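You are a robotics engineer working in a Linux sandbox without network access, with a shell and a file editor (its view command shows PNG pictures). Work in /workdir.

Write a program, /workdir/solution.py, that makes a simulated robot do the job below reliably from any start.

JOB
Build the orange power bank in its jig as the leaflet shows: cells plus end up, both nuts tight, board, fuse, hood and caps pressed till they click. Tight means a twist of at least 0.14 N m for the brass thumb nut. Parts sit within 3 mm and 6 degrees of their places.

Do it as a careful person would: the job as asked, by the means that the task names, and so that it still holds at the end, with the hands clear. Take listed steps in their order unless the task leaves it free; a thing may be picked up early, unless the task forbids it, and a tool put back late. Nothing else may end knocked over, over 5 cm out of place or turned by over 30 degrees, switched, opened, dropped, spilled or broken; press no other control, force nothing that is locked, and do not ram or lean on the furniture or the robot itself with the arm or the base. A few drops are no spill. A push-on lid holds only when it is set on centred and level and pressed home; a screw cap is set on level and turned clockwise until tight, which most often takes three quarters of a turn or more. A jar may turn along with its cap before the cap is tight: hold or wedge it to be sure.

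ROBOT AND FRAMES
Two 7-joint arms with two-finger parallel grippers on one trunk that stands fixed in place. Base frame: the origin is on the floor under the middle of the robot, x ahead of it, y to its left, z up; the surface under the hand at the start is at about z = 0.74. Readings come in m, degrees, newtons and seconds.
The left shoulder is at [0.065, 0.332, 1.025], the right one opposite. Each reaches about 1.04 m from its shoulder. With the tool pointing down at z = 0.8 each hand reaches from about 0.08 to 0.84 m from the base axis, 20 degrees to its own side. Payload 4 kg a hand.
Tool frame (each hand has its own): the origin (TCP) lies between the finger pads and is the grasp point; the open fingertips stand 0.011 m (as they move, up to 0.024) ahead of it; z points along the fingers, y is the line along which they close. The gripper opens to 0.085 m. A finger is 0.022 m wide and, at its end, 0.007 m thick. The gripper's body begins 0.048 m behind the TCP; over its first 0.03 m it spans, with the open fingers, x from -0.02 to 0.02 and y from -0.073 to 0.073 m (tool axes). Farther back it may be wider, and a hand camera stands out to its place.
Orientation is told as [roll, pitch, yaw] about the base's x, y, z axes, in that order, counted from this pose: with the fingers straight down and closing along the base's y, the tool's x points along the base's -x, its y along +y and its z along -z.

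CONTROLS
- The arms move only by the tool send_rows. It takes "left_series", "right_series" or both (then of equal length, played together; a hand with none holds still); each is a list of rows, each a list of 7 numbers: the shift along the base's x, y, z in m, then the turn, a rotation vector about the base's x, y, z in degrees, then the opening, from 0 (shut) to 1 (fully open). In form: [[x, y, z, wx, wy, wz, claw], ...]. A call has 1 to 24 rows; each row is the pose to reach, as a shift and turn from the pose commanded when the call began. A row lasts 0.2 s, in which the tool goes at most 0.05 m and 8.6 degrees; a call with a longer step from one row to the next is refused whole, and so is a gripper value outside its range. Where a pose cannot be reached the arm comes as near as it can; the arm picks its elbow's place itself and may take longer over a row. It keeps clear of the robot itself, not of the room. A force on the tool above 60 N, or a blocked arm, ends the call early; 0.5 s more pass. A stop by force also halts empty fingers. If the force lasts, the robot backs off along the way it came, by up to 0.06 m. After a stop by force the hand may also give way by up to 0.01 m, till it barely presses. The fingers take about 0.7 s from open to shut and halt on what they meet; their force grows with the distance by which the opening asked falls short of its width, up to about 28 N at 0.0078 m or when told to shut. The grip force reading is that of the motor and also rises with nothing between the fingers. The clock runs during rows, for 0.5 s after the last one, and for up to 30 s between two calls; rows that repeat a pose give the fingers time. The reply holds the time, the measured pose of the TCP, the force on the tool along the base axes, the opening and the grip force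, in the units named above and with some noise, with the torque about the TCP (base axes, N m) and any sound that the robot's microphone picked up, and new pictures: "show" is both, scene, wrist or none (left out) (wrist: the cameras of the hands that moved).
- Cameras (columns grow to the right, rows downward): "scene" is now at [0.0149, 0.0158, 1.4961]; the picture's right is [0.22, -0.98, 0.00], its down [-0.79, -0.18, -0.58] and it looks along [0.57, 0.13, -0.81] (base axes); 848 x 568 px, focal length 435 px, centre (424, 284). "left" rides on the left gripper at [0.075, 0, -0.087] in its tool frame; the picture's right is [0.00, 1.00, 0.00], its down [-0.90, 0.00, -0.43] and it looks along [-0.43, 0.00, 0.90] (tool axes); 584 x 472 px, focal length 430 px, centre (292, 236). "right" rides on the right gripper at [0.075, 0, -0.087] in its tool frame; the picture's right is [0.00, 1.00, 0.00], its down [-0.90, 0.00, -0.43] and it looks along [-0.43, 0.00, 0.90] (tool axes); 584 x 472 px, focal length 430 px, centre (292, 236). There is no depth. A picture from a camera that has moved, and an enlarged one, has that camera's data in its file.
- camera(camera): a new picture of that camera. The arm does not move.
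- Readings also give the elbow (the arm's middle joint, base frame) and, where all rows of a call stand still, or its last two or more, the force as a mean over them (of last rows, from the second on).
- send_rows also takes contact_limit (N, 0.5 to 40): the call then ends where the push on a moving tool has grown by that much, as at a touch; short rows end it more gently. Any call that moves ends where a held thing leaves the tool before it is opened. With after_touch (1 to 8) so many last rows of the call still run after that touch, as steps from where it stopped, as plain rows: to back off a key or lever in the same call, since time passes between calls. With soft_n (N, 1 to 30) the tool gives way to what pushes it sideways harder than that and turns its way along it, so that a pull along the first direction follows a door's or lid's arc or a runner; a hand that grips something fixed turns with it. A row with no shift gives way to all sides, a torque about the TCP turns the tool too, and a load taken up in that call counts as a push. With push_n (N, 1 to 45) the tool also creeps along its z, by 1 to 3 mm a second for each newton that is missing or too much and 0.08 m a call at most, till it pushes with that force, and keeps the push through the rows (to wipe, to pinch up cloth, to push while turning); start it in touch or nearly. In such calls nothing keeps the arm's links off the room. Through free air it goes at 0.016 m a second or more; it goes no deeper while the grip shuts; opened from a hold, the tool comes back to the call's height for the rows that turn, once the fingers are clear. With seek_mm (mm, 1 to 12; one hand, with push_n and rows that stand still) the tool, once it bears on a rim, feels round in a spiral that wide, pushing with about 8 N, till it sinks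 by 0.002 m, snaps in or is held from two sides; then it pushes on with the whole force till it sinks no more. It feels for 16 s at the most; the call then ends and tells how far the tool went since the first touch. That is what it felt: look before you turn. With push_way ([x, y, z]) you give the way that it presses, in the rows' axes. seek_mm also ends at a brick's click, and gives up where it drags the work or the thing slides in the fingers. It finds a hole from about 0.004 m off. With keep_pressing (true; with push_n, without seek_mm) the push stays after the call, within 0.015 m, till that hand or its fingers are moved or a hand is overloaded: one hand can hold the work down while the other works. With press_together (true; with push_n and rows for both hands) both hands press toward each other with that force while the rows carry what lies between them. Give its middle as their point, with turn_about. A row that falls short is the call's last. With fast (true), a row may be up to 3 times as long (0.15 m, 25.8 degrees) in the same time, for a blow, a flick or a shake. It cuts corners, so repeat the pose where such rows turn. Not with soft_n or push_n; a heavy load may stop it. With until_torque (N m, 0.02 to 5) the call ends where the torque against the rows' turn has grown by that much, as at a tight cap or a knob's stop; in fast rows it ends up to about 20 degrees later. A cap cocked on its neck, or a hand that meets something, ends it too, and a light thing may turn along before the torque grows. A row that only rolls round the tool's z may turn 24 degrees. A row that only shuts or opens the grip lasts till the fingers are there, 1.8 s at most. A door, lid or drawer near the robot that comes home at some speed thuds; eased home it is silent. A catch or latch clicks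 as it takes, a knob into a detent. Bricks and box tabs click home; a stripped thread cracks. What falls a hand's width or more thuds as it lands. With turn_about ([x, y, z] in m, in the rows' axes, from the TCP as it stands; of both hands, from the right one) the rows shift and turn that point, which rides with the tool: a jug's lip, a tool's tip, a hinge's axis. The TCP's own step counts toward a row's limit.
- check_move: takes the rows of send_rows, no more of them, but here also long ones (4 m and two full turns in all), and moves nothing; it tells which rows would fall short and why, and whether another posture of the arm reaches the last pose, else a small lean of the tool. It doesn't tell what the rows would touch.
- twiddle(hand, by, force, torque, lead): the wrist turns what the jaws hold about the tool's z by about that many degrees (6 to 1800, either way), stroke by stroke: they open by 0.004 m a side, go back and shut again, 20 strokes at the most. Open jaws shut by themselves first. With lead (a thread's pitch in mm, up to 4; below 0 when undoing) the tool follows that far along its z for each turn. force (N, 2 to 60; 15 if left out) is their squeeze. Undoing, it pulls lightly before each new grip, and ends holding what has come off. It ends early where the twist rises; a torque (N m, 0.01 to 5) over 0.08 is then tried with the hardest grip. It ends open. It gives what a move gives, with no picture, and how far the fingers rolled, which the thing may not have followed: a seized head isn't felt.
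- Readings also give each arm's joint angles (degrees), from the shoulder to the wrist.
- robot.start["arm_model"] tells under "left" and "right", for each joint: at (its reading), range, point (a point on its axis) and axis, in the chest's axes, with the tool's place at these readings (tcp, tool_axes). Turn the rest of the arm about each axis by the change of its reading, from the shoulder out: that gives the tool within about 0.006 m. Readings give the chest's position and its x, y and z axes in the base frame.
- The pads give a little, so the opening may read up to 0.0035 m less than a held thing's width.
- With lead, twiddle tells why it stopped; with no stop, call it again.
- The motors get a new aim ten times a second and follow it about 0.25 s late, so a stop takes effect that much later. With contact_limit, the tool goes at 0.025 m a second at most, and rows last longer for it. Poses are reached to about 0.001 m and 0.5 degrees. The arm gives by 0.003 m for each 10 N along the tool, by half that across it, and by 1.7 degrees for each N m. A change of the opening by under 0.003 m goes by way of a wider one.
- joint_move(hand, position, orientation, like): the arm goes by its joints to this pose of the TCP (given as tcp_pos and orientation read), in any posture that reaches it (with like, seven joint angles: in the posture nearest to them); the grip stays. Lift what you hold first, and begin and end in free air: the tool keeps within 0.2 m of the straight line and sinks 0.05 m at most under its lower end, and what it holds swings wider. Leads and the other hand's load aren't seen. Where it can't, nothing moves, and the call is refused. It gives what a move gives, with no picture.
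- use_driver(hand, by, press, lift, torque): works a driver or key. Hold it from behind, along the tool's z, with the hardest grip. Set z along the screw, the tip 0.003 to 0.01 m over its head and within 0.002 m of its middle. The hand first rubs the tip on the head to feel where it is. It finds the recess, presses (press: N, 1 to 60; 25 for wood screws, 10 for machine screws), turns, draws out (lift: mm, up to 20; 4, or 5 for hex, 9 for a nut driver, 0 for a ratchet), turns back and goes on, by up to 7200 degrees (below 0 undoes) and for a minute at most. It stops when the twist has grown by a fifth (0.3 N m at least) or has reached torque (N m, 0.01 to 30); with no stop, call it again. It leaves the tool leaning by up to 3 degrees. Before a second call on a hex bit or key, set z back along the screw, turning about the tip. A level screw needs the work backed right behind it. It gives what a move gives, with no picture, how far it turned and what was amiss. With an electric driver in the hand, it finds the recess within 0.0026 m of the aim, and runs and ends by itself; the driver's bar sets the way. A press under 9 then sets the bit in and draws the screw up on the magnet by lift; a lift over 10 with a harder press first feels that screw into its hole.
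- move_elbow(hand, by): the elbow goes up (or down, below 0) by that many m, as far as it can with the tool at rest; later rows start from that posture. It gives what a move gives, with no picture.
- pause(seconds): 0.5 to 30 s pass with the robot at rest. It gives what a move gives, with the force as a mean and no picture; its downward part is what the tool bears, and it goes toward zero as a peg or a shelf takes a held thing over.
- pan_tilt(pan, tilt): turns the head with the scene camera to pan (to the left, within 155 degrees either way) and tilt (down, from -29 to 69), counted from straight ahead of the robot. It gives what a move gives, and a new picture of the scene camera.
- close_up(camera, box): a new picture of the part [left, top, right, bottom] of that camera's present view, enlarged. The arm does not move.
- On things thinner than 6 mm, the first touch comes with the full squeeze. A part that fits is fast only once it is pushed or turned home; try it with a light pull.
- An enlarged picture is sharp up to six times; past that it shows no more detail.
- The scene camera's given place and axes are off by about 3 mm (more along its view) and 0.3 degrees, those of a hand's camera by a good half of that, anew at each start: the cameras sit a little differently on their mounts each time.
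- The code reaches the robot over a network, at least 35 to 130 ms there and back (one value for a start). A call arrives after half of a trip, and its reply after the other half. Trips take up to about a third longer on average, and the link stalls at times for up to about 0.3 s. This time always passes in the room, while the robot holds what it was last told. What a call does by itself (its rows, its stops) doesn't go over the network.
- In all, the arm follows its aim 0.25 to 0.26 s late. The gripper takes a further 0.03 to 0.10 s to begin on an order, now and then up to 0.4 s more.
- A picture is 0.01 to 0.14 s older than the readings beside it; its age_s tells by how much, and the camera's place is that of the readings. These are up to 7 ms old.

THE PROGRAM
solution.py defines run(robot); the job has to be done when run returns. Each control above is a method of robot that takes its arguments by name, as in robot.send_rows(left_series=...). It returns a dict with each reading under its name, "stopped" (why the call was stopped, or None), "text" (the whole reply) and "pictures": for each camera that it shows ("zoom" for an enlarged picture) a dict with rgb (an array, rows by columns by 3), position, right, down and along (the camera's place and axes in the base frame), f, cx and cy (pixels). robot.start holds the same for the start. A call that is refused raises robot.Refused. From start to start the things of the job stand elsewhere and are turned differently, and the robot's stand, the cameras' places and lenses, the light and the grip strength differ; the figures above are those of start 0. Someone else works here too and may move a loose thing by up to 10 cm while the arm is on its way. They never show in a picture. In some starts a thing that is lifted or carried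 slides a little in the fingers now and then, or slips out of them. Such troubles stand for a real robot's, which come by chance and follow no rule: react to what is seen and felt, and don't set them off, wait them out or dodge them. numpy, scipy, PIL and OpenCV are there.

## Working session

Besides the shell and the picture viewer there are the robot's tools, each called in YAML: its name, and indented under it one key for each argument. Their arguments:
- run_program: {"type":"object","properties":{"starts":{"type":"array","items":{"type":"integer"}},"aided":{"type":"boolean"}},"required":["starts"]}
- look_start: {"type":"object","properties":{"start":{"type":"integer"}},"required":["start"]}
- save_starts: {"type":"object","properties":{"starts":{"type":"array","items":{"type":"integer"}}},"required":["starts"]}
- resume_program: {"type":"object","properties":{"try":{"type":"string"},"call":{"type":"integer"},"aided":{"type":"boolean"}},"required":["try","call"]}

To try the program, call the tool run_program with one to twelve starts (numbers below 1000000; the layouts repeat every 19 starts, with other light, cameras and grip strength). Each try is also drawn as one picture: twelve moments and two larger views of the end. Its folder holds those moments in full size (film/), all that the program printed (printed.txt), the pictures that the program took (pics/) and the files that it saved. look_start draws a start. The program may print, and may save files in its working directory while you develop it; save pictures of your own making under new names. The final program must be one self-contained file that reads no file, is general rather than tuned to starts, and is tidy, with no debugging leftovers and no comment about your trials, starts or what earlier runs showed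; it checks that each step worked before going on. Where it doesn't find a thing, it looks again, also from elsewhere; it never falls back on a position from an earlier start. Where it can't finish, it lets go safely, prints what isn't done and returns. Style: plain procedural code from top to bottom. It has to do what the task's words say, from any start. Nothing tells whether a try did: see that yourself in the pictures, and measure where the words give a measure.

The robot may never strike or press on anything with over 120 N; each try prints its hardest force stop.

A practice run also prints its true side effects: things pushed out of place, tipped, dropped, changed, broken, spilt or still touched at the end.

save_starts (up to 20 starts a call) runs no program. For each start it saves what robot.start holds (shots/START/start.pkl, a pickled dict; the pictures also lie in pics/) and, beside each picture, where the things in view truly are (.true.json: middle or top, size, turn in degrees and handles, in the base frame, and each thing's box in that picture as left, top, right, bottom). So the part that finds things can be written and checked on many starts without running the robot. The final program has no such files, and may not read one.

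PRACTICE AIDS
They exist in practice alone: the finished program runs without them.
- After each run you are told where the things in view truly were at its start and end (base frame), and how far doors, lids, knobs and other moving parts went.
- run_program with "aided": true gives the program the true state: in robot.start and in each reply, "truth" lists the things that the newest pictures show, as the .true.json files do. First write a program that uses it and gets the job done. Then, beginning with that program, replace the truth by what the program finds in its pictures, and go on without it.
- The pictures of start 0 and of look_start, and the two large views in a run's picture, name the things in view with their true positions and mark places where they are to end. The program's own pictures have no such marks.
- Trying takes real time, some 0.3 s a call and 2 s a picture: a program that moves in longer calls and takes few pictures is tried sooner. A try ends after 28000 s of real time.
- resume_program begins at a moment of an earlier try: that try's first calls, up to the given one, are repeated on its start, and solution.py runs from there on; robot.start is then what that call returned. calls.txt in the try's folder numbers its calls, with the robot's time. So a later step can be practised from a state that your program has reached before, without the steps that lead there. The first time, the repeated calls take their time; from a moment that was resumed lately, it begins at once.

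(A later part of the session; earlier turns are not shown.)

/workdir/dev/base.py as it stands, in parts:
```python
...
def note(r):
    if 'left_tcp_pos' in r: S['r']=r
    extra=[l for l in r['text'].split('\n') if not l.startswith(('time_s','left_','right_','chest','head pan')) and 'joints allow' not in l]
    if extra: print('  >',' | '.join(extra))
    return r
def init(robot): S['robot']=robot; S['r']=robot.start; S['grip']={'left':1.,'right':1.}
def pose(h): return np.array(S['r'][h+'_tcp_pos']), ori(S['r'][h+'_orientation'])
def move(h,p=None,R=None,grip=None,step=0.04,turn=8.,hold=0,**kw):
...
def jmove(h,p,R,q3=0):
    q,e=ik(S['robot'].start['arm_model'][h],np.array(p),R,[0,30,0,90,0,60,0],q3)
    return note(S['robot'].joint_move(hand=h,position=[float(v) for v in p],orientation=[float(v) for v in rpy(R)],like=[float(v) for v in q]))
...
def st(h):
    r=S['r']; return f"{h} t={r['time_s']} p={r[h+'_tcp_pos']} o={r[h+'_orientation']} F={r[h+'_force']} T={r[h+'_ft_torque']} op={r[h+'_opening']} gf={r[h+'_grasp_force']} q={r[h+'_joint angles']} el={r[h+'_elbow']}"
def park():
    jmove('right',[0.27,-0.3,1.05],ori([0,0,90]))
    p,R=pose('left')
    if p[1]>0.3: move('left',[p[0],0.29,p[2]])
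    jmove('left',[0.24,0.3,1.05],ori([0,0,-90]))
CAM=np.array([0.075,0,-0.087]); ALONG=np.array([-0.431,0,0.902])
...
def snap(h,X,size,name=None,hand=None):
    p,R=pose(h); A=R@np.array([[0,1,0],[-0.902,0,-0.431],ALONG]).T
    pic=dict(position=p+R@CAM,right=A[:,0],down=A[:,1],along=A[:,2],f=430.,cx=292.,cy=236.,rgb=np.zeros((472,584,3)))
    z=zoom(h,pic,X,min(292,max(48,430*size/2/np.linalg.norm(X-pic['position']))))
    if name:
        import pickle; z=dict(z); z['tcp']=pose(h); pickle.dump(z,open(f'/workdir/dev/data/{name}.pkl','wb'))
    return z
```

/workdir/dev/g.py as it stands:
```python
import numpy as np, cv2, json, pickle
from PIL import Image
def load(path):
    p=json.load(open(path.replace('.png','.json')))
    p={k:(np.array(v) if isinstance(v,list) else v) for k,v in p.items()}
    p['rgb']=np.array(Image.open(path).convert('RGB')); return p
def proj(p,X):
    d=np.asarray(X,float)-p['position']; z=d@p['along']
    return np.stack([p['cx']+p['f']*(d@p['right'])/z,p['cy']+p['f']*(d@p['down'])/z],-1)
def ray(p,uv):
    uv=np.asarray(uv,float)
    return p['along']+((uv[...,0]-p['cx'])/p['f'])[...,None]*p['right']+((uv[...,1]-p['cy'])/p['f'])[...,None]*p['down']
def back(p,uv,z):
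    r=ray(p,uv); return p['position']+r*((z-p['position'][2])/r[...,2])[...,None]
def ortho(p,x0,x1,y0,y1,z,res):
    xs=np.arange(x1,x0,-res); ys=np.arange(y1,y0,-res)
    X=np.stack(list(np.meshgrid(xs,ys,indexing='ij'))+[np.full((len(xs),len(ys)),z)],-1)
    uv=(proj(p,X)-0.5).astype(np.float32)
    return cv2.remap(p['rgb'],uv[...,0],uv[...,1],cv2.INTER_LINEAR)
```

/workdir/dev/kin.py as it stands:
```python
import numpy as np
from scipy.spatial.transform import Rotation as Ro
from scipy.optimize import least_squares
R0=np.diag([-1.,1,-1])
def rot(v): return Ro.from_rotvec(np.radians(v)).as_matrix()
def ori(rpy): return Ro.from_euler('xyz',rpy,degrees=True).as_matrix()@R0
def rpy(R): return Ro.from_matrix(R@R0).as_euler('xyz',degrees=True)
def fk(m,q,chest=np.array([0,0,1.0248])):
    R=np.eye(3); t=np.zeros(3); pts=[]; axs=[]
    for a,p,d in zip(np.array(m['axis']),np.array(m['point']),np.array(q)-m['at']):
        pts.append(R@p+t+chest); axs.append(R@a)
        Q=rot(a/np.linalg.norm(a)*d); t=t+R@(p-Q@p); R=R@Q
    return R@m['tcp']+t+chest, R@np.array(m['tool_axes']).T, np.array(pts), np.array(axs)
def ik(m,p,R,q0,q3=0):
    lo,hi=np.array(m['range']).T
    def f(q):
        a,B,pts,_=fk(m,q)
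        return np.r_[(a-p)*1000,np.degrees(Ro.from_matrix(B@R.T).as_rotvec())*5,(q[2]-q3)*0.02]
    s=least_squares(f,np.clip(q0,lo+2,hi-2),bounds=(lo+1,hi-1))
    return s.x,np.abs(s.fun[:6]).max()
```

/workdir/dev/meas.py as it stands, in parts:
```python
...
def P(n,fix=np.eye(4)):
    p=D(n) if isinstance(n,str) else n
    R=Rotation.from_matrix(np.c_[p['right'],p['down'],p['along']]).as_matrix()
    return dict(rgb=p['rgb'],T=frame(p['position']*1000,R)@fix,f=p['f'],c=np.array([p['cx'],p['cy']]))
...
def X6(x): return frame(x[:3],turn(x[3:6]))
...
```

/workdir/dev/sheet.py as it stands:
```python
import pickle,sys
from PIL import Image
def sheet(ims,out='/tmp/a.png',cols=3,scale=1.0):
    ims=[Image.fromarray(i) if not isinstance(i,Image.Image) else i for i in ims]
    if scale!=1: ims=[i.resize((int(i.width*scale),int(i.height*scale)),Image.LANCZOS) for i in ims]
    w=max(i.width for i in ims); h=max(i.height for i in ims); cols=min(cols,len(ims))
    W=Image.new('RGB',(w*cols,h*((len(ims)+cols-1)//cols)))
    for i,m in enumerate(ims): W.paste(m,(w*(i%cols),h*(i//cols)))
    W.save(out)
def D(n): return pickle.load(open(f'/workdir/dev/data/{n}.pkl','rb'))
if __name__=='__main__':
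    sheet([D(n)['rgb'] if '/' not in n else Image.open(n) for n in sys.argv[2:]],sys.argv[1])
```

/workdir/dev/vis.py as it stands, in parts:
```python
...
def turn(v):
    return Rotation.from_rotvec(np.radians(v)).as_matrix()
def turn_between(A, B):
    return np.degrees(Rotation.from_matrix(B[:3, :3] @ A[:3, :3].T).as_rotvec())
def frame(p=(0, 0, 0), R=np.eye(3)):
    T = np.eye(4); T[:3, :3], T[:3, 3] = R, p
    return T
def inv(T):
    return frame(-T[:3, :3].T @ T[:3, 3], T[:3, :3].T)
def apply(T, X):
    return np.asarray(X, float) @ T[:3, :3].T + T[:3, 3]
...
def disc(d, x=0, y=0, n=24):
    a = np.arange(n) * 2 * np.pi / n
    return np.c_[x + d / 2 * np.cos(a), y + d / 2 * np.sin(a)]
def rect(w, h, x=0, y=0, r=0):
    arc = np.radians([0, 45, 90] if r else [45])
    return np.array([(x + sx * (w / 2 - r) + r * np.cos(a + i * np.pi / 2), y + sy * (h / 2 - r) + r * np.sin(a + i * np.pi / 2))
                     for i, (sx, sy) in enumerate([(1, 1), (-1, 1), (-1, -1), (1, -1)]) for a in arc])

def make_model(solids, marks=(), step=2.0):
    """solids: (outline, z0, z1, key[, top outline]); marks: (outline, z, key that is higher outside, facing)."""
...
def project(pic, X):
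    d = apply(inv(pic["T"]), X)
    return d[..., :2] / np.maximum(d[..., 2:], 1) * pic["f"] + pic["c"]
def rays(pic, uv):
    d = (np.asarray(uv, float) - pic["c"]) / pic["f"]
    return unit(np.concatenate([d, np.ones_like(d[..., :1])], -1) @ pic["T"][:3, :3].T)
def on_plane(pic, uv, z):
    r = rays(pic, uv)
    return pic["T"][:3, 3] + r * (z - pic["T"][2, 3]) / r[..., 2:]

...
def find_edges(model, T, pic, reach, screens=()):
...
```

View /tmp/a.png

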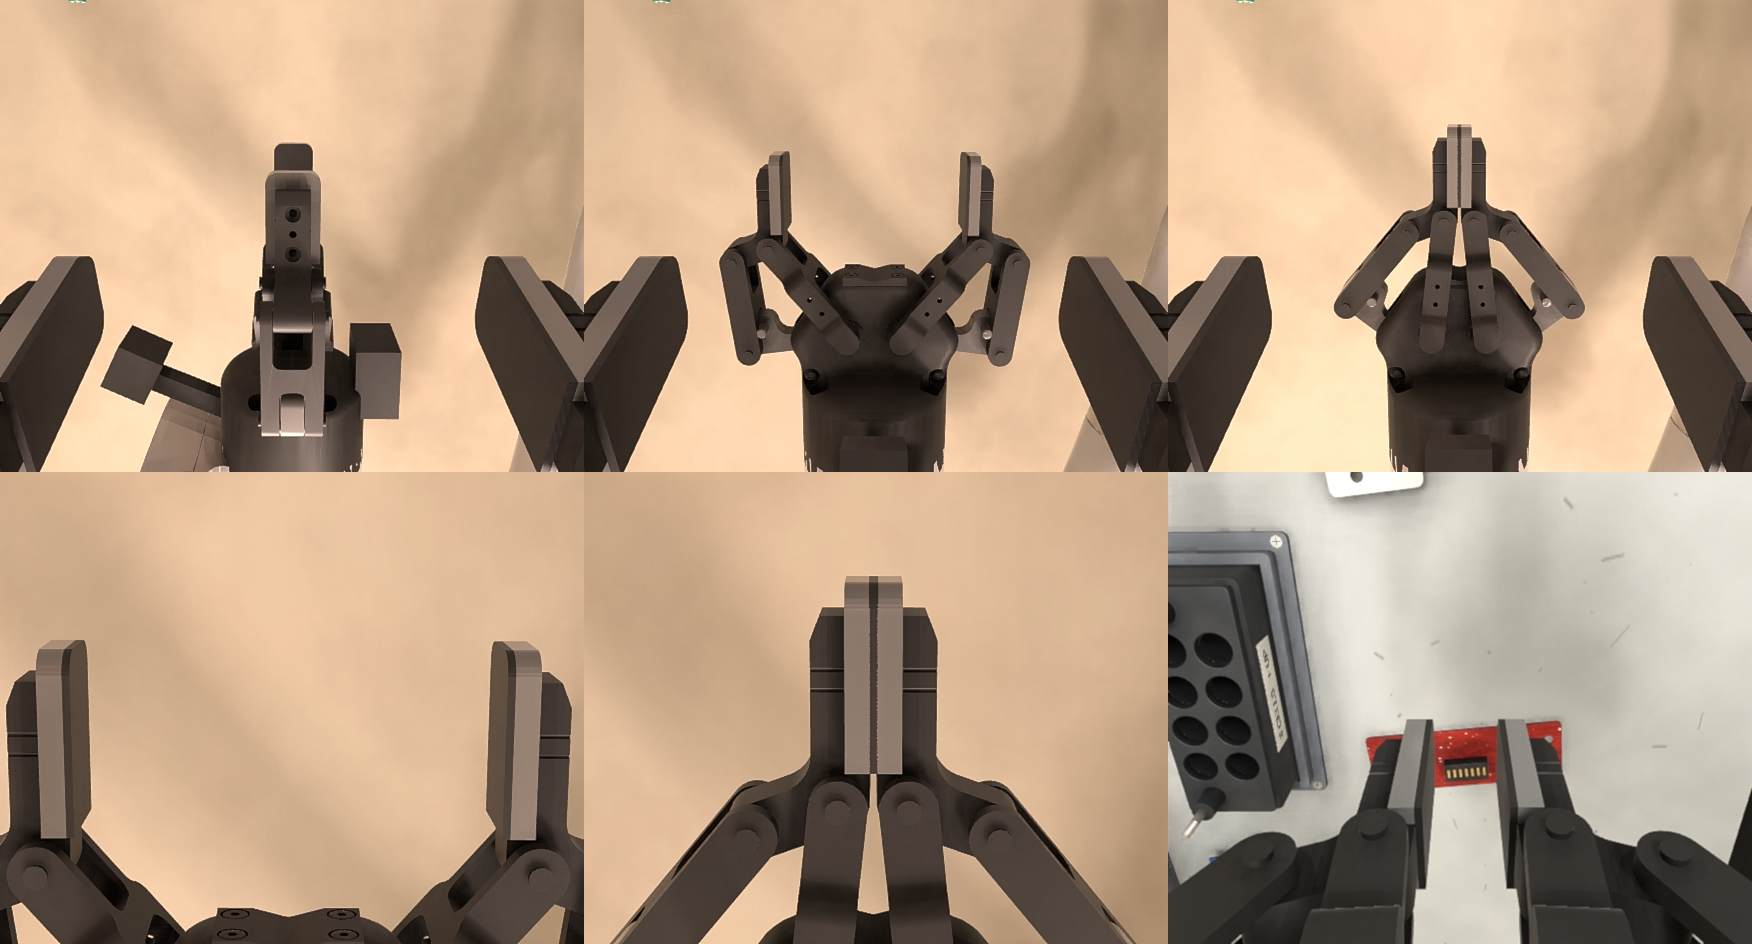

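```bash
cd /workdir/dev; cat > m3.py <<'EOF'
from meas import *
def holes(px,hd):
    return [(rect(1,1),0,1,None)],[(disc(hd,i*px,j*px),45,'light') for i in(-1.5,-.5,.5,1.5) for j in(-.5,.5)]
mj=make_model(*holes(24,19.5))
def solve(pics):
    T=frame([540.5,155,743],turn([0,0,-90])); C=np.zeros(6)
    cam=lambda p,C: {**p,'T':p['T']@X6(C)}
    for reach in (3,2,1.5,1,.7,.5):
        E=[(p,find_edges(mj,T,cam(p,C),reach)) for p in pics]
        def res(x,sep=False):
            r=[(((project(cam(p,C+x[:6]),apply(T@X6(x[6:12]*[1,1,1,0,0,1]),mj['point'][e['i']]))-e['uv'])*e['normal']).sum(1)/e['scale']+x[12])*np.sqrt(e['weight']/e['length']) for p,e in E]
            return r if sep else np.r_[np.concatenate(r),x*.01]
        s=least_squares(res,np.zeros(13),loss='cauchy',f_scale=reach/4); x=s.x; C=C+x[:6]; T=T@X6(x[6:12]*[1,1,1,0,0,1])
    print(C,T[:3,3],round(turn_between(np.eye(4),T)[2],2),x[12:],np.array([np.median(np.abs(r[r!=0])) for r in res(x,True)]).round(3).tolist())
    return C
C=solve([P(f'cal{i}') for i in range(6)]); solve([P(f'cal{i}') for i in (0,1,3,5)]); solve([P(f'cal{i}') for i in range(6)]+[P(f'jig{i}') for i in range(7)])
np.save('cal0.npy',C)
def tool(n,p,yaw,pts,axis,val):
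    pic=P(n); Tt=frame(p,turn([0,0,yaw])@np.diag([-1.,1,-1])); Ti=inv(Tt); e=apply(Ti,pic['T'][:3,3])
    for u,v in pts:
        r=Ti[:3,:3]@rays(pic,[u%584,v%472]); print(n,(u,v),(e+r*(val-e[axis])/r[axis]).round(1))
tool('grip0',[399.3,100.1,930.4],180,[(100,386),(131,326),(173,342),(141,404),(350,324),(401,352),(400,418),(222,400),(362,400),(140,470)],1,12)
tool('grip1',[400.4,99.6,929.7],90,[(720,256),(738,360),(793,340),(805,420),(843,266),(757,170)],0,-12)
tool('tip1',[400.4,99.6,929.7],90,[(50,640),(75,640),(41,838),(8,700),(18,672)],0,-11)
tool('tip4',[400.5,100.1,929.3],90,[(1168-584+261,577),(873,577),(845,773),(810,640),(822,608),(810,760),(735,800)],0,-11)
tool('grip4',[400.5,100.1,929.3],90,[(1335,305),(1400,220)],0,-12)
p=P('../runs/003_start0/pics/004_scene.png') if 0 else None
import g
q=g.load('../runs/003_start0/pics/004_scene.png'); p=P(q)
import glob
z=P(g.load('../runs/003_start0/pics/005_zoom.png'))
print('leaflet bottom',on_plane(z,[79,507],740))
r=rays(z,[99,29]); e=z['T'][:3,3]; print('top-left',e+r*(on_plane(z,[79,507],740)[1]-e[1])/r[1])
z2=P(g.load('../runs/003_start0/pics/012_zoom.png')); b=on_plane(z2,[508,100],740); print(b); r=rays(z,[781,111]); print('top-right',e+r*(b[1]-e[1])/r[1])
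EOF
OMP_NUM_THREADS=1 python3 m3.py
```

```text
[ 0.01  1.43  2.03 -0.01 -0.25  0.31] [540.36 155.24 743.2 ] -90.08 [-0.01] [0.078, 0.092, 0.037, 0.059, 0.098, 0.08]
[-0.81  1.44  2.28  0.04 -0.03  0.27] [540.46 155.24 742.95] -90.02 [0.] [0.038, 0.063, 0.058, 0.042]
[-0.09  1.19  2.24 -0.02 -0.22  0.32] [540.46 155.17 742.97] -90.09 [0.03] [0.098, 0.12, 0.035, 0.088, 0.151, 0.038, 0.066, 0.079, 0.072, 0.078, 0.136, 0.199, 0.114]
grip0 (100, 386) [  97.3   12.  -102.7]
grip0 (131, 326) [ 80.   12.  -70.3]
grip0 (173, 342) [ 59.7  12.  -78.7]
grip0 (141, 404) [  77.1   12.  -112.6]
grip0 (350, 324) [-27.8  12.  -68.7]
grip0 (401, 352) [-53.5  12.  -83.5]
grip0 (400, 418) [ -54.4   12.  -119.9]
grip0 (222, 400) [  36.    12.  -110.2]
grip0 (362, 400) [ -34.8   12.  -109.9]
grip0 (140, 470) [  79.5   12.  -150.5]
grip1 (720, 256) [-12.  -81.8 -42.9]
grip1 (738, 360) [ -12.   -74.9 -102.3]
grip1 (793, 340) [-12.  -44.6 -90.4]
grip1 (805, 420) [ -12.   -39.  -138.5]
grip1 (843, 266) [-12.  -17.1 -48.1]
grip1 (757, 170) [-12.  -60.6   3.1]
tip1 (50, 640) [-11.  -51.3  12.9]
tip1 (75, 640) [-11.  -45.9  13. ]
tip1 (41, 838) [-11.  -54.6 -30.8]
tip1 (8, 700) [-11.  -60.7  -0.1]
tip1 (18, 672) [-11.  -58.3   6. ]
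tip4 (845, 577) [-11.   -6.3  26. ]
tip4 (873, 577) [-11.   -0.3  26. ]
tip4 (845, 773) [-11.   -6.3 -16.5]
tip4 (810, 640) [-11.  -13.7  12.5]
tip4 (822, 608) [-11.  -11.1  19.4]
tip4 (810, 760) [-11.  -13.9 -13.7]
tip4 (735, 800) [-11.  -30.3 -22.7]
grip4 (1335, 305) [-12.  -66.7 -71. ]
grip4 (1400, 220) [-12.  -31.  -23.7]
leaflet bottom [778.02 368.84 740.  ]
top-left [ 930.69  368.84 1001.15]
[777.78 -52.79 740.  ]
top-right [ 922.91  -52.79 1003.69]
```

```bash
cd /workdir; cat > solution.py <<'EOF'
import sys,os; sys.path.insert(0,'/workdir/dev')
from base import *
np.set_printoptions(precision=1,suppress=True,linewidth=200)
def run(robot):
    init(robot); park()
    P0=np.array([.54,.155,.9]); R=ori([0,0,180])
    jmove('left',P0,R); cmd=P0.copy()
    def rows(d,hold=0,n=1,**kw):
        nonlocal cmd
        d=np.array(d)/1000; cmd=cmd+d
        rr=[[*(d*(i+1)/n),0,0,0,1] for i in range(n)]; rr+=[rr[-1]]*hold
        r=note(robot.send_rows(left_series=[[float(v) for v in x] for x in rr],**kw))
        print('step',d*1000,hold,kw,'err',(pose('left')[0]-cmd)*1000,r['left_orientation'],r['time_s'])
    print((pose('left')[0]-cmd)*1000)
    for d,h in (([0,0,0],0),([0,0,0],4),([20,0,0],0),([0,0,0],0),([0,0,0],4),([.3,0,0],0),([.3,0,0],0),([.3,0,0],0),([-.3,0,0],0),([-.3,0,0],0),([-.3,0,0],0),([-.3,0,0],0),([0,.3,0],0),([0,.3,0],0),([0,.3,0],0),([0,-.3,0],0),([0,-.3,0],0),([0,0,-20],0),([0,0,-2],0),([0,0,-2],0),([0,0,20],0),([0,30,0],0),([0,0,0],0),([0,-30,0],3),([0,0,0],0)):
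        rows(d,h)
    rows([0,0,-10],contact_limit=5); rows([0,0,-10],n=5,contact_limit=5); rows([0,0,10],n=5)
    V=np.array([.40,.20,.95])
    Rr=rot([-15,0,0])@np.array([[0,0,-1],[-1,0,0],[0,1,0]]).T
    pr=V-Rr@(CAM+.26*ALONG)
    for n,X,yaw,w,sz,z in (('spacer',[.451,-.019],-84,.049,.16,.766),('plate',[.399,.218],-175,.046,.16,.7625),('board',[.564,.338],-79,.04,.11,.768),('black',[.539,.001],186,.012,.04,.769),('blue',[.654,.14],180,.014,.04,.769),('nut',[.738,.125],100,.02,.04,.767),('hood',[.682,-.002],-86,.058,.17,.80)):
      try:
        R=ori([0,0,yaw]); g=min(1,(w+.016)/.085); zz=.89 if n=='hood' else .87
        jmove('left',[*X,zz],R); move('left',[*X,z+.01],R,grip=g); move('left',[*X,z],R,contact_limit=6); print(n,st('left')[:150])
        p,_=pose('left'); move('left',grip=0,hold=2); print(n,st('left')[:150]); move('left',[*X,.89]); snap('left',pose('left')[0]-[0,0,.02],max(.06,sz),f'{n}_held')
        Vn=V+[0,0,.03*(n=='hood')]
        jmove('left',Vn,ori([0,0,180])); jmove('right',pr,Rr); snap('right',pose('left')[0]-[0,0,.02+.02*(n=='hood')],sz,f'{n}_s0'); print('s0',st('left')[:70])
        move('left',Vn,ori([0,0,90])); snap('right',pose('left')[0]-[0,0,.02+.02*(n=='hood')],sz/1.5,f'{n}_s1'); print('s1',st('left')[:70])
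        move('left',Vn+[0,-.02,.06],rot([-35,0,0])@ori([0,0,180])); snap('right',pose('left')[0]+pose('left')[1]@[0,0,.025+.03*(n=='hood')],sz,f'{n}_s2'); print('s2',st('left')[:70])
        move('right',pr-[0.05,.3,0])
        jmove('left',[*X,.89],R); move('left',p+[0,0,.01],R); move('left',p,R,contact_limit=5); move('left',grip=g,hold=2); move('left',[*X,.89])
      except robot.Refused as e: print(n,e)
EOF
```

```text
(no output)
```

run_program:
  starts: [0]
  aided: true

```text
start 0: the program ran to its end; ended at 335 s after 164 calls; force stops 0; side effects: none; picture: runs/008_start0/film.png
truly, at the start (base frame, m): teal cell middle [0.686, 0.39, 0.775], turned -130.0 degrees; teal cell middle [0.686, 0.35, 0.775], turned -93.0 degrees; teal cell middle [0.686, 0.31, 0.775], turned -56.0 degrees; teal cell middle [0.686, 0.27, 0.775], turned -19.0 degrees; teal cell middle [0.63, 0.439, 0.772], turned 158.0 degrees; teal cell middle [0.644, 0.35, 0.775], turned 55.0 degrees; teal cell middle [0.644, 0.31, 0.775], turned 92.0 degrees; teal cell middle [0.644, 0.27, 0.775], turned 129.0 degrees; white cell spacer middle [0.451, -0.019, 0.746], turned -84.0 degrees; red contact plate middle [0.399, 0.218, 0.748], turned -175.0 degrees; brass thumb nut middle [0.738, 0.125, 0.745], turned 82.0 degrees; brass thumb nut middle [0.642, -0.118, 0.745], turned -170.0 degrees; blue control board middle [0.564, 0.338, 0.757], turned -79.0 degrees; yellow fuse middle [0.477, -0.097, 0.743], turned -20.0 degrees; orange hood middle [0.682, -0.002, 0.771], turned -86.0 degrees; blue button cap middle [0.654, 0.14, 0.746], turned -62.0 degrees
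truly, at the end (base frame, m): teal cell middle [0.686, 0.39, 0.775], turned -130.0 degrees; teal cell middle [0.686, 0.35, 0.775], turned -93.0 degrees; teal cell middle [0.686, 0.31, 0.775], turned -56.0 degrees; teal cell middle [0.686, 0.27, 0.775], turned -19.0 degrees; teal cell middle [0.63, 0.439, 0.772], turned 158.0 degrees; teal cell middle [0.644, 0.35, 0.775], turned 55.0 degrees; teal cell middle [0.644, 0.31, 0.775], turned 92.0 degrees; teal cell middle [0.644, 0.27, 0.775], turned 129.0 degrees; white cell spacer middle [0.451, -0.019, 0.746], turned -84.0 degrees; red contact plate middle [0.399, 0.211, 0.748], turned -175.0 degrees; brass thumb nut middle [0.738, 0.125, 0.745], turned 83.0 degrees; brass thumb nut middle [0.642, -0.118, 0.745], turned -170.0 degrees; blue control board middle [0.559, 0.338, 0.757], turned -81.0 degrees; yellow fuse middle [0.477, -0.097, 0.743], turned -20.0 degrees; orange hood middle [0.681, -0.001, 0.771], turned -86.0 degrees; blue button cap middle [0.655, 0.14, 0.746], turned -62.0 degrees
0.5 p=[0.5629, 0.3373, 0.7693] o=[0.1, 0.4, -79.0] F=[0.0, -0.5, -0.8] T=[0.02, 0.02, -0.03] op=0.0401 gf=27.6 q=[-0.5, 45.6, 0.4, 94.3, 0.2,
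s0 left t=160.7 p=[0.3998, 0.2004, 0.95] o=[0.0, -0.2, -179.9] F=[-0.4, 0
s1 left t=163.8 p=[0.4001, 0.1998, 0.9499] o=[-0.1, 0.2, 89.8] F=[0.3, 0.
s2 left t=167.0 p=[0.3995, 0.1805, 1.0101] o=[35.0, 0.0, -180.0] F=[-0.3,
black left t=187.9 p=[0.5395, 0.0018, 0.7684] o=[0.0, 0.1, -174.3] F=[0.2, -0.4, 0.2] T=[0.01, 0.01, -0.03] op=0.0279 gf=0.0 q=[33.8, 53.2, -1.0, 76.0, 1.1,
black left t=189.3 p=[0.5385, 0.0017, 0.7686] o=[0.0, 0.1, -174.3] F=[-0.2, -0.6, -0.1] T=[0.02, -0.01, 0.0] op=0.0124 gf=28.0 q=[33.9, 53.2, -1.0, 76.2, 1.
s0 left t=197.6 p=[0.3998, 0.2, 0.9501] o=[0.2, -0.2, -180.0] F=[-0.6, -0
s1 left t=200.8 p=[0.3999, 0.1995, 0.9495] o=[-0.1, 0.0, 90.1] F=[-0.8, -
s2 left t=203.9 p=[0.4003, 0.18, 1.0112] o=[35.0, 0.1, -180.0] F=[0.1, 0.
blue left t=219.8 p=[0.654, 0.1397, 0.769] o=[-0.1, 0.1, -179.9] F=[-0.7, -0.4, -1.1] T=[0.01, -0.02, 0.01] op=0.0304 gf=0.1 q=[17.6, 58.2, -0.2, 64.1, 0.4
blue left t=221.4 p=[0.6541, 0.1398, 0.769] o=[-0.1, 0.1, 179.6] F=[-0.5, 0.5, 0.3] T=[0.02, -0.03, 0.0] op=0.014 gf=28.2 q=[17.6, 58.2, -0.3, 64.1, 0.5, 5
s0 left t=229.6 p=[0.4002, 0.2, 0.9501] o=[0.1, -0.2, -179.9] F=[0.1, 0.4
s1 left t=232.8 p=[0.3988, 0.2, 0.9505] o=[-0.3, 0.0, 89.9] F=[1.0, -0.2,
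s2 left t=236.0 p=[0.4014, 0.1801, 1.01] o=[35.2, 0.0, -179.6] F=[-0.6, 0
nut left t=254.4 p=[0.7376, 0.1259, 0.7666] o=[-0.1, 0.0, 100.1] F=[-0.4, -0.4, -0.3] T=[-0.01, 0.02, -0.02] op=0.0356 gf=0.1 q=[16.5, 72.7, -0.9, 30.8, 0
nut left t=256.0 p=[0.7377, 0.1259, 0.7667] o=[-0.1, 0.0, 99.6] F=[0.1, -0.4, 0.9] T=[-0.02, -0.01, 0.03] op=0.0201 gf=28.1 q=[16.5, 72.7, -0.9, 30.8, 1.0
s0 left t=267.2 p=[0.4002, 0.2006, 0.9497] o=[0.0, 0.2, 180.0] F=[-1.0, -
s1 left t=271.1 p=[0.4001, 0.2, 0.9502] o=[-0.1, -0.2, 90.1] F=[0.3, -0.7
s2 left t=274.2 p=[0.3999, 0.1806, 1.0102] o=[35.3, 0.0, 180.0] F=[-0.4, 
hood left t=300.1 p=[0.6811, -0.0019, 0.7992] o=[-0.1, 0.1, -86.1] F=[-0.2, -1.0, 0.6] T=[0.0, 0.01, 0.0] op=0.0745 gf=0.0 q=[28.5, 70.1, 2.0, 30.6, -1.9, 
hood left t=301.8 p=[0.6809, -0.0019, 0.7996] o=[-0.1, 0.1, -86.2] F=[-1.2, -0.1, -0.6] T=[-0.03, -0.05, -0.03] op=0.0577 gf=27.4 q=[28.5, 70.1, 2.0, 30.6,
s0 left t=312.5 p=[0.3999, 0.1993, 0.9802] o=[0.0, 0.0, 180.0] F=[0.6, 0.
s1 left t=315.7 p=[0.3994, 0.2007, 0.9794] o=[0.0, -0.1, 90.0] F=[-0.1, 0
s2 left t=318.9 p=[0.4004, 0.1801, 1.0398] o=[35.0, 0.1, -179.9] F=[-0.4,
```

```bash
cd /workdir; cut -c1-190 $(ls -d runs/* | tail -1)/printed.txt | grep -v '^s[012]' | head -50
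```

```text
[ 0.5 -0.3 -0.3]
step [0. 0. 0.] 0 {} err [ 0.4  0.  -0.3] [-0.1, -0.1, -180.0] 31.4
step [0. 0. 0.] 4 {} err [ 0.4  0.  -0.3] [-0.1, -0.1, -180.0] 33.0
step [20.  0.  0.] 0 {} err [ 0.1 -0.2  0.5] [-0.1, -0.2, 180.0] 33.8
step [0. 0. 0.] 0 {} err [-0.1  0.   0.2] [-0.1, -0.1, -180.0] 34.6
step [0. 0. 0.] 4 {} err [-0.1  0.   0.2] [-0.1, -0.1, -180.0] 36.2
step [0.3 0.  0. ] 0 {} err [-0.4  0.   0.2] [-0.1, -0.1, -180.0] 37.0
step [0.3 0.  0. ] 0 {} err [-0.7  0.   0.2] [-0.1, -0.1, -180.0] 37.8
step [0.3 0.  0. ] 0 {} err [-1.   0.   0.2] [-0.1, -0.1, -180.0] 38.6
step [-0.3  0.   0. ] 0 {} err [-0.1 -0.4  0. ] [-0.1, -0.2, -180.0] 39.5
step [-0.3  0.   0. ] 0 {} err [ 0.5 -0.3  0.5] [-0.1, -0.1, -180.0] 40.3
step [-0.3  0.   0. ] 0 {} err [ 0.5 -0.3  0.3] [-0.1, -0.1, -180.0] 41.1
step [-0.3  0.   0. ] 0 {} err [ 0.6 -0.2  0.2] [-0.1, -0.1, -180.0] 41.9
step [0.  0.3 0. ] 0 {} err [0.5 0.4 0. ] [-0.1, -0.1, -180.0] 42.7
step [0.  0.3 0. ] 0 {} err [0.4 0.  0.1] [-0.1, -0.1, -180.0] 43.5
step [0.  0.3 0. ] 0 {} err [ 0.4 -0.3  0. ] [-0.1, -0.1, -180.0] 44.3
step [ 0.  -0.3  0. ] 0 {} err [-0.1 -0.2 -0.7] [-0.1, -0.1, -180.0] 45.1
step [ 0.  -0.3  0. ] 0 {} err [-0.   0.3 -0.6] [-0.1, -0.1, -180.0] 46.0
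step [  0.   0. -20.] 0 {} err [ 0.7 -0.5  0.6] [-0.1, -0.1, 180.0] 46.8
step [ 0.  0. -2.] 0 {} err [-0.4 -0.3  0.2] [-0.1, -0.1, -180.0] 47.6
step [ 0.  0. -2.] 0 {} err [-0.3 -0.2  0.3] [-0.1, -0.1, -180.0] 48.4
step [ 0.  0. 20.] 0 {} err [-0.6 -0.9  0.1] [-0.1, -0.1, -180.0] 49.2
step [ 0. 30.  0.] 0 {} err [-0.2 -0.4 -0.1] [0.0, -0.1, 180.0] 50.0
step [0. 0. 0.] 0 {} err [ 0.1 -0.3  0.1] [-0.1, -0.1, -180.0] 50.9
step [  0. -30.   0.] 3 {} err [ 0.4  0.5 -0.8] [-0.1, -0.1, -180.0] 52.3
step [0. 0. 0.] 0 {} err [ 0.5  0.5 -0.6] [-0.1, -0.1, -180.0] 53.1
step [  0.   0. -10.] 0 {'contact_limit': 5} err [ 0.5  0.4 -0.1] [-0.1, -0.1, -180.0] 54.1
step [  0.   0. -10.] 0 {'contact_limit': 5} err [0.5 0.5 0.4] [-0.1, -0.1, -180.0] 55.7
step [ 0.  0. 10.] 0 {} err [0.4 0.1 0.1] [-0.1, -0.1, 180.0] 57.4
spacer left t=66.7 p=[0.4516, -0.0191, 0.7662] o=[-0.1, -0.1, -83.6] F=[0.7, -0.1, -0.7] T=[0.01, -0.02, 0.01] op=0.0651 gf=0.1 q=[43.0, 47.8, 2.5, 89.6, -2.
spacer left t=68.5 p=[0.4514, -0.0191, 0.7661] o=[-0.1, -0.1, -83.6] F=[-1.0, 0.0, -0.2] T=[0.01, -0.01, 0.03] op=0.0484 gf=27.3 q=[43.0, 47.8, 2.5, 89.7, -2
plate left t=115.2 p=[0.3999, 0.2184, 0.7629] o=[-0.1, 0.0, -174.9] F=[0.5, 0.8, -0.2] T=[0.02, 0.02, -0.05] op=0.0626 gf=0.0 q=[18.2, 35.8, 0.1, 123.4, 0.3
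plate left t=117.4 p=[0.4007, 0.2181, 0.7662] o=[0.1, 0.4, -175.0] F=[0.8, 1.2, 10.8] T=[0.02, 0.34, -0.11] op=0.014 gf=28.0 q=[17.9, 35.2, -0.1, 123.5, 0.2
  > stopped in row 1 (left hand): the force on the tool changed by as much as was asked; the commanded pose now lies on the row's line, as far along as the tool got
board left t=149.1 p=[0.5629, 0.3378, 0.7689] o=[0.1, 0.0, -79.0] F=[-0.7, -0.1, 0.5] T=[0.0, 0.01, 0.02] op=0.0564 gf=0.1 q=[-1.1, 45.6, 0.0, 94.4, 0.0, 39
board left t=150.5 p=[0.5629, 0.3373, 0.7693] o=[0.1, 0.4, -79.0] F=[0.0, -0.5, -0.8] T=[0.02, 0.02, -0.03] op=0.0401 gf=27.6 q=[-0.5, 45.6, 0.4, 94.3, 0.2,
black left t=187.9 p=[0.5395, 0.0018, 0.7684] o=[0.0, 0.1, -174.3] F=[0.2, -0.4, 0.2] T=[0.01, 0.01, -0.03] op=0.0279 gf=0.0 q=[33.8, 53.2, -1.0, 76.0, 1.1,
black left t=189.3 p=[0.5385, 0.0017, 0.7686] o=[0.0, 0.1, -174.3] F=[-0.2, -0.6, -0.1] T=[0.02, -0.01, 0.0] op=0.0124 gf=28.0 q=[33.9, 53.2, -1.0, 76.2, 1.
blue left t=219.8 p=[0.654, 0.1397, 0.769] o=[-0.1, 0.1, -179.9] F=[-0.7, -0.4, -1.1] T=[0.01, -0.02, 0.01] op=0.0304 gf=0.1 q=[17.6, 58.2, -0.2, 64.1, 0.4
blue left t=221.4 p=[0.6541, 0.1398, 0.769] o=[-0.1, 0.1, 179.6] F=[-0.5, 0.5, 0.3] T=[0.02, -0.03, 0.0] op=0.014 gf=28.2 q=[17.6, 58.2, -0.3, 64.1, 0.5, 5
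nut left t=254.4 p=[0.7376, 0.1259, 0.7666] o=[-0.1, 0.0, 100.1] F=[-0.4, -0.4, -0.3] T=[-0.01, 0.02, -0.02] op=0.0356 gf=0.1 q=[16.5, 72.7, -0.9, 30.8, 0
nut left t=256.0 p=[0.7377, 0.1259, 0.7667] o=[-0.1, 0.0, 99.6] F=[0.1, -0.4, 0.9] T=[-0.02, -0.01, 0.03] op=0.0201 gf=28.1 q=[16.5, 72.7, -0.9, 30.8, 1.0
hood left t=300.1 p=[0.6811, -0.0019, 0.7992] o=[-0.1, 0.1, -86.1] F=[-0.2, -1.0, 0.6] T=[0.0, 0.01, 0.0] op=0.0745 gf=0.0 q=[28.5, 70.1, 2.0, 30.6, -1.9, 
hood left t=301.8 p=[0.6809, -0.0019, 0.7996] o=[-0.1, 0.1, -86.2] F=[-1.2, -0.1, -0.6] T=[-0.03, -0.05, -0.03] op=0.0577 gf=27.4 q=[28.5, 70.1, 2.0, 30.6,
```

```bash
cd /workdir; python3 dev/sheet.py /tmp/a.png spacer_s0 spacer_s2 plate_s0 plate_s1 plate_s2 board_s0 board_s1 board_s2 hood_s2;  python3 dev/sheet.py /tmp/b.png black_s0 black_s1 black_s2 blue_s0 blue_s2 nut_s2
```

```text
(no output)
```

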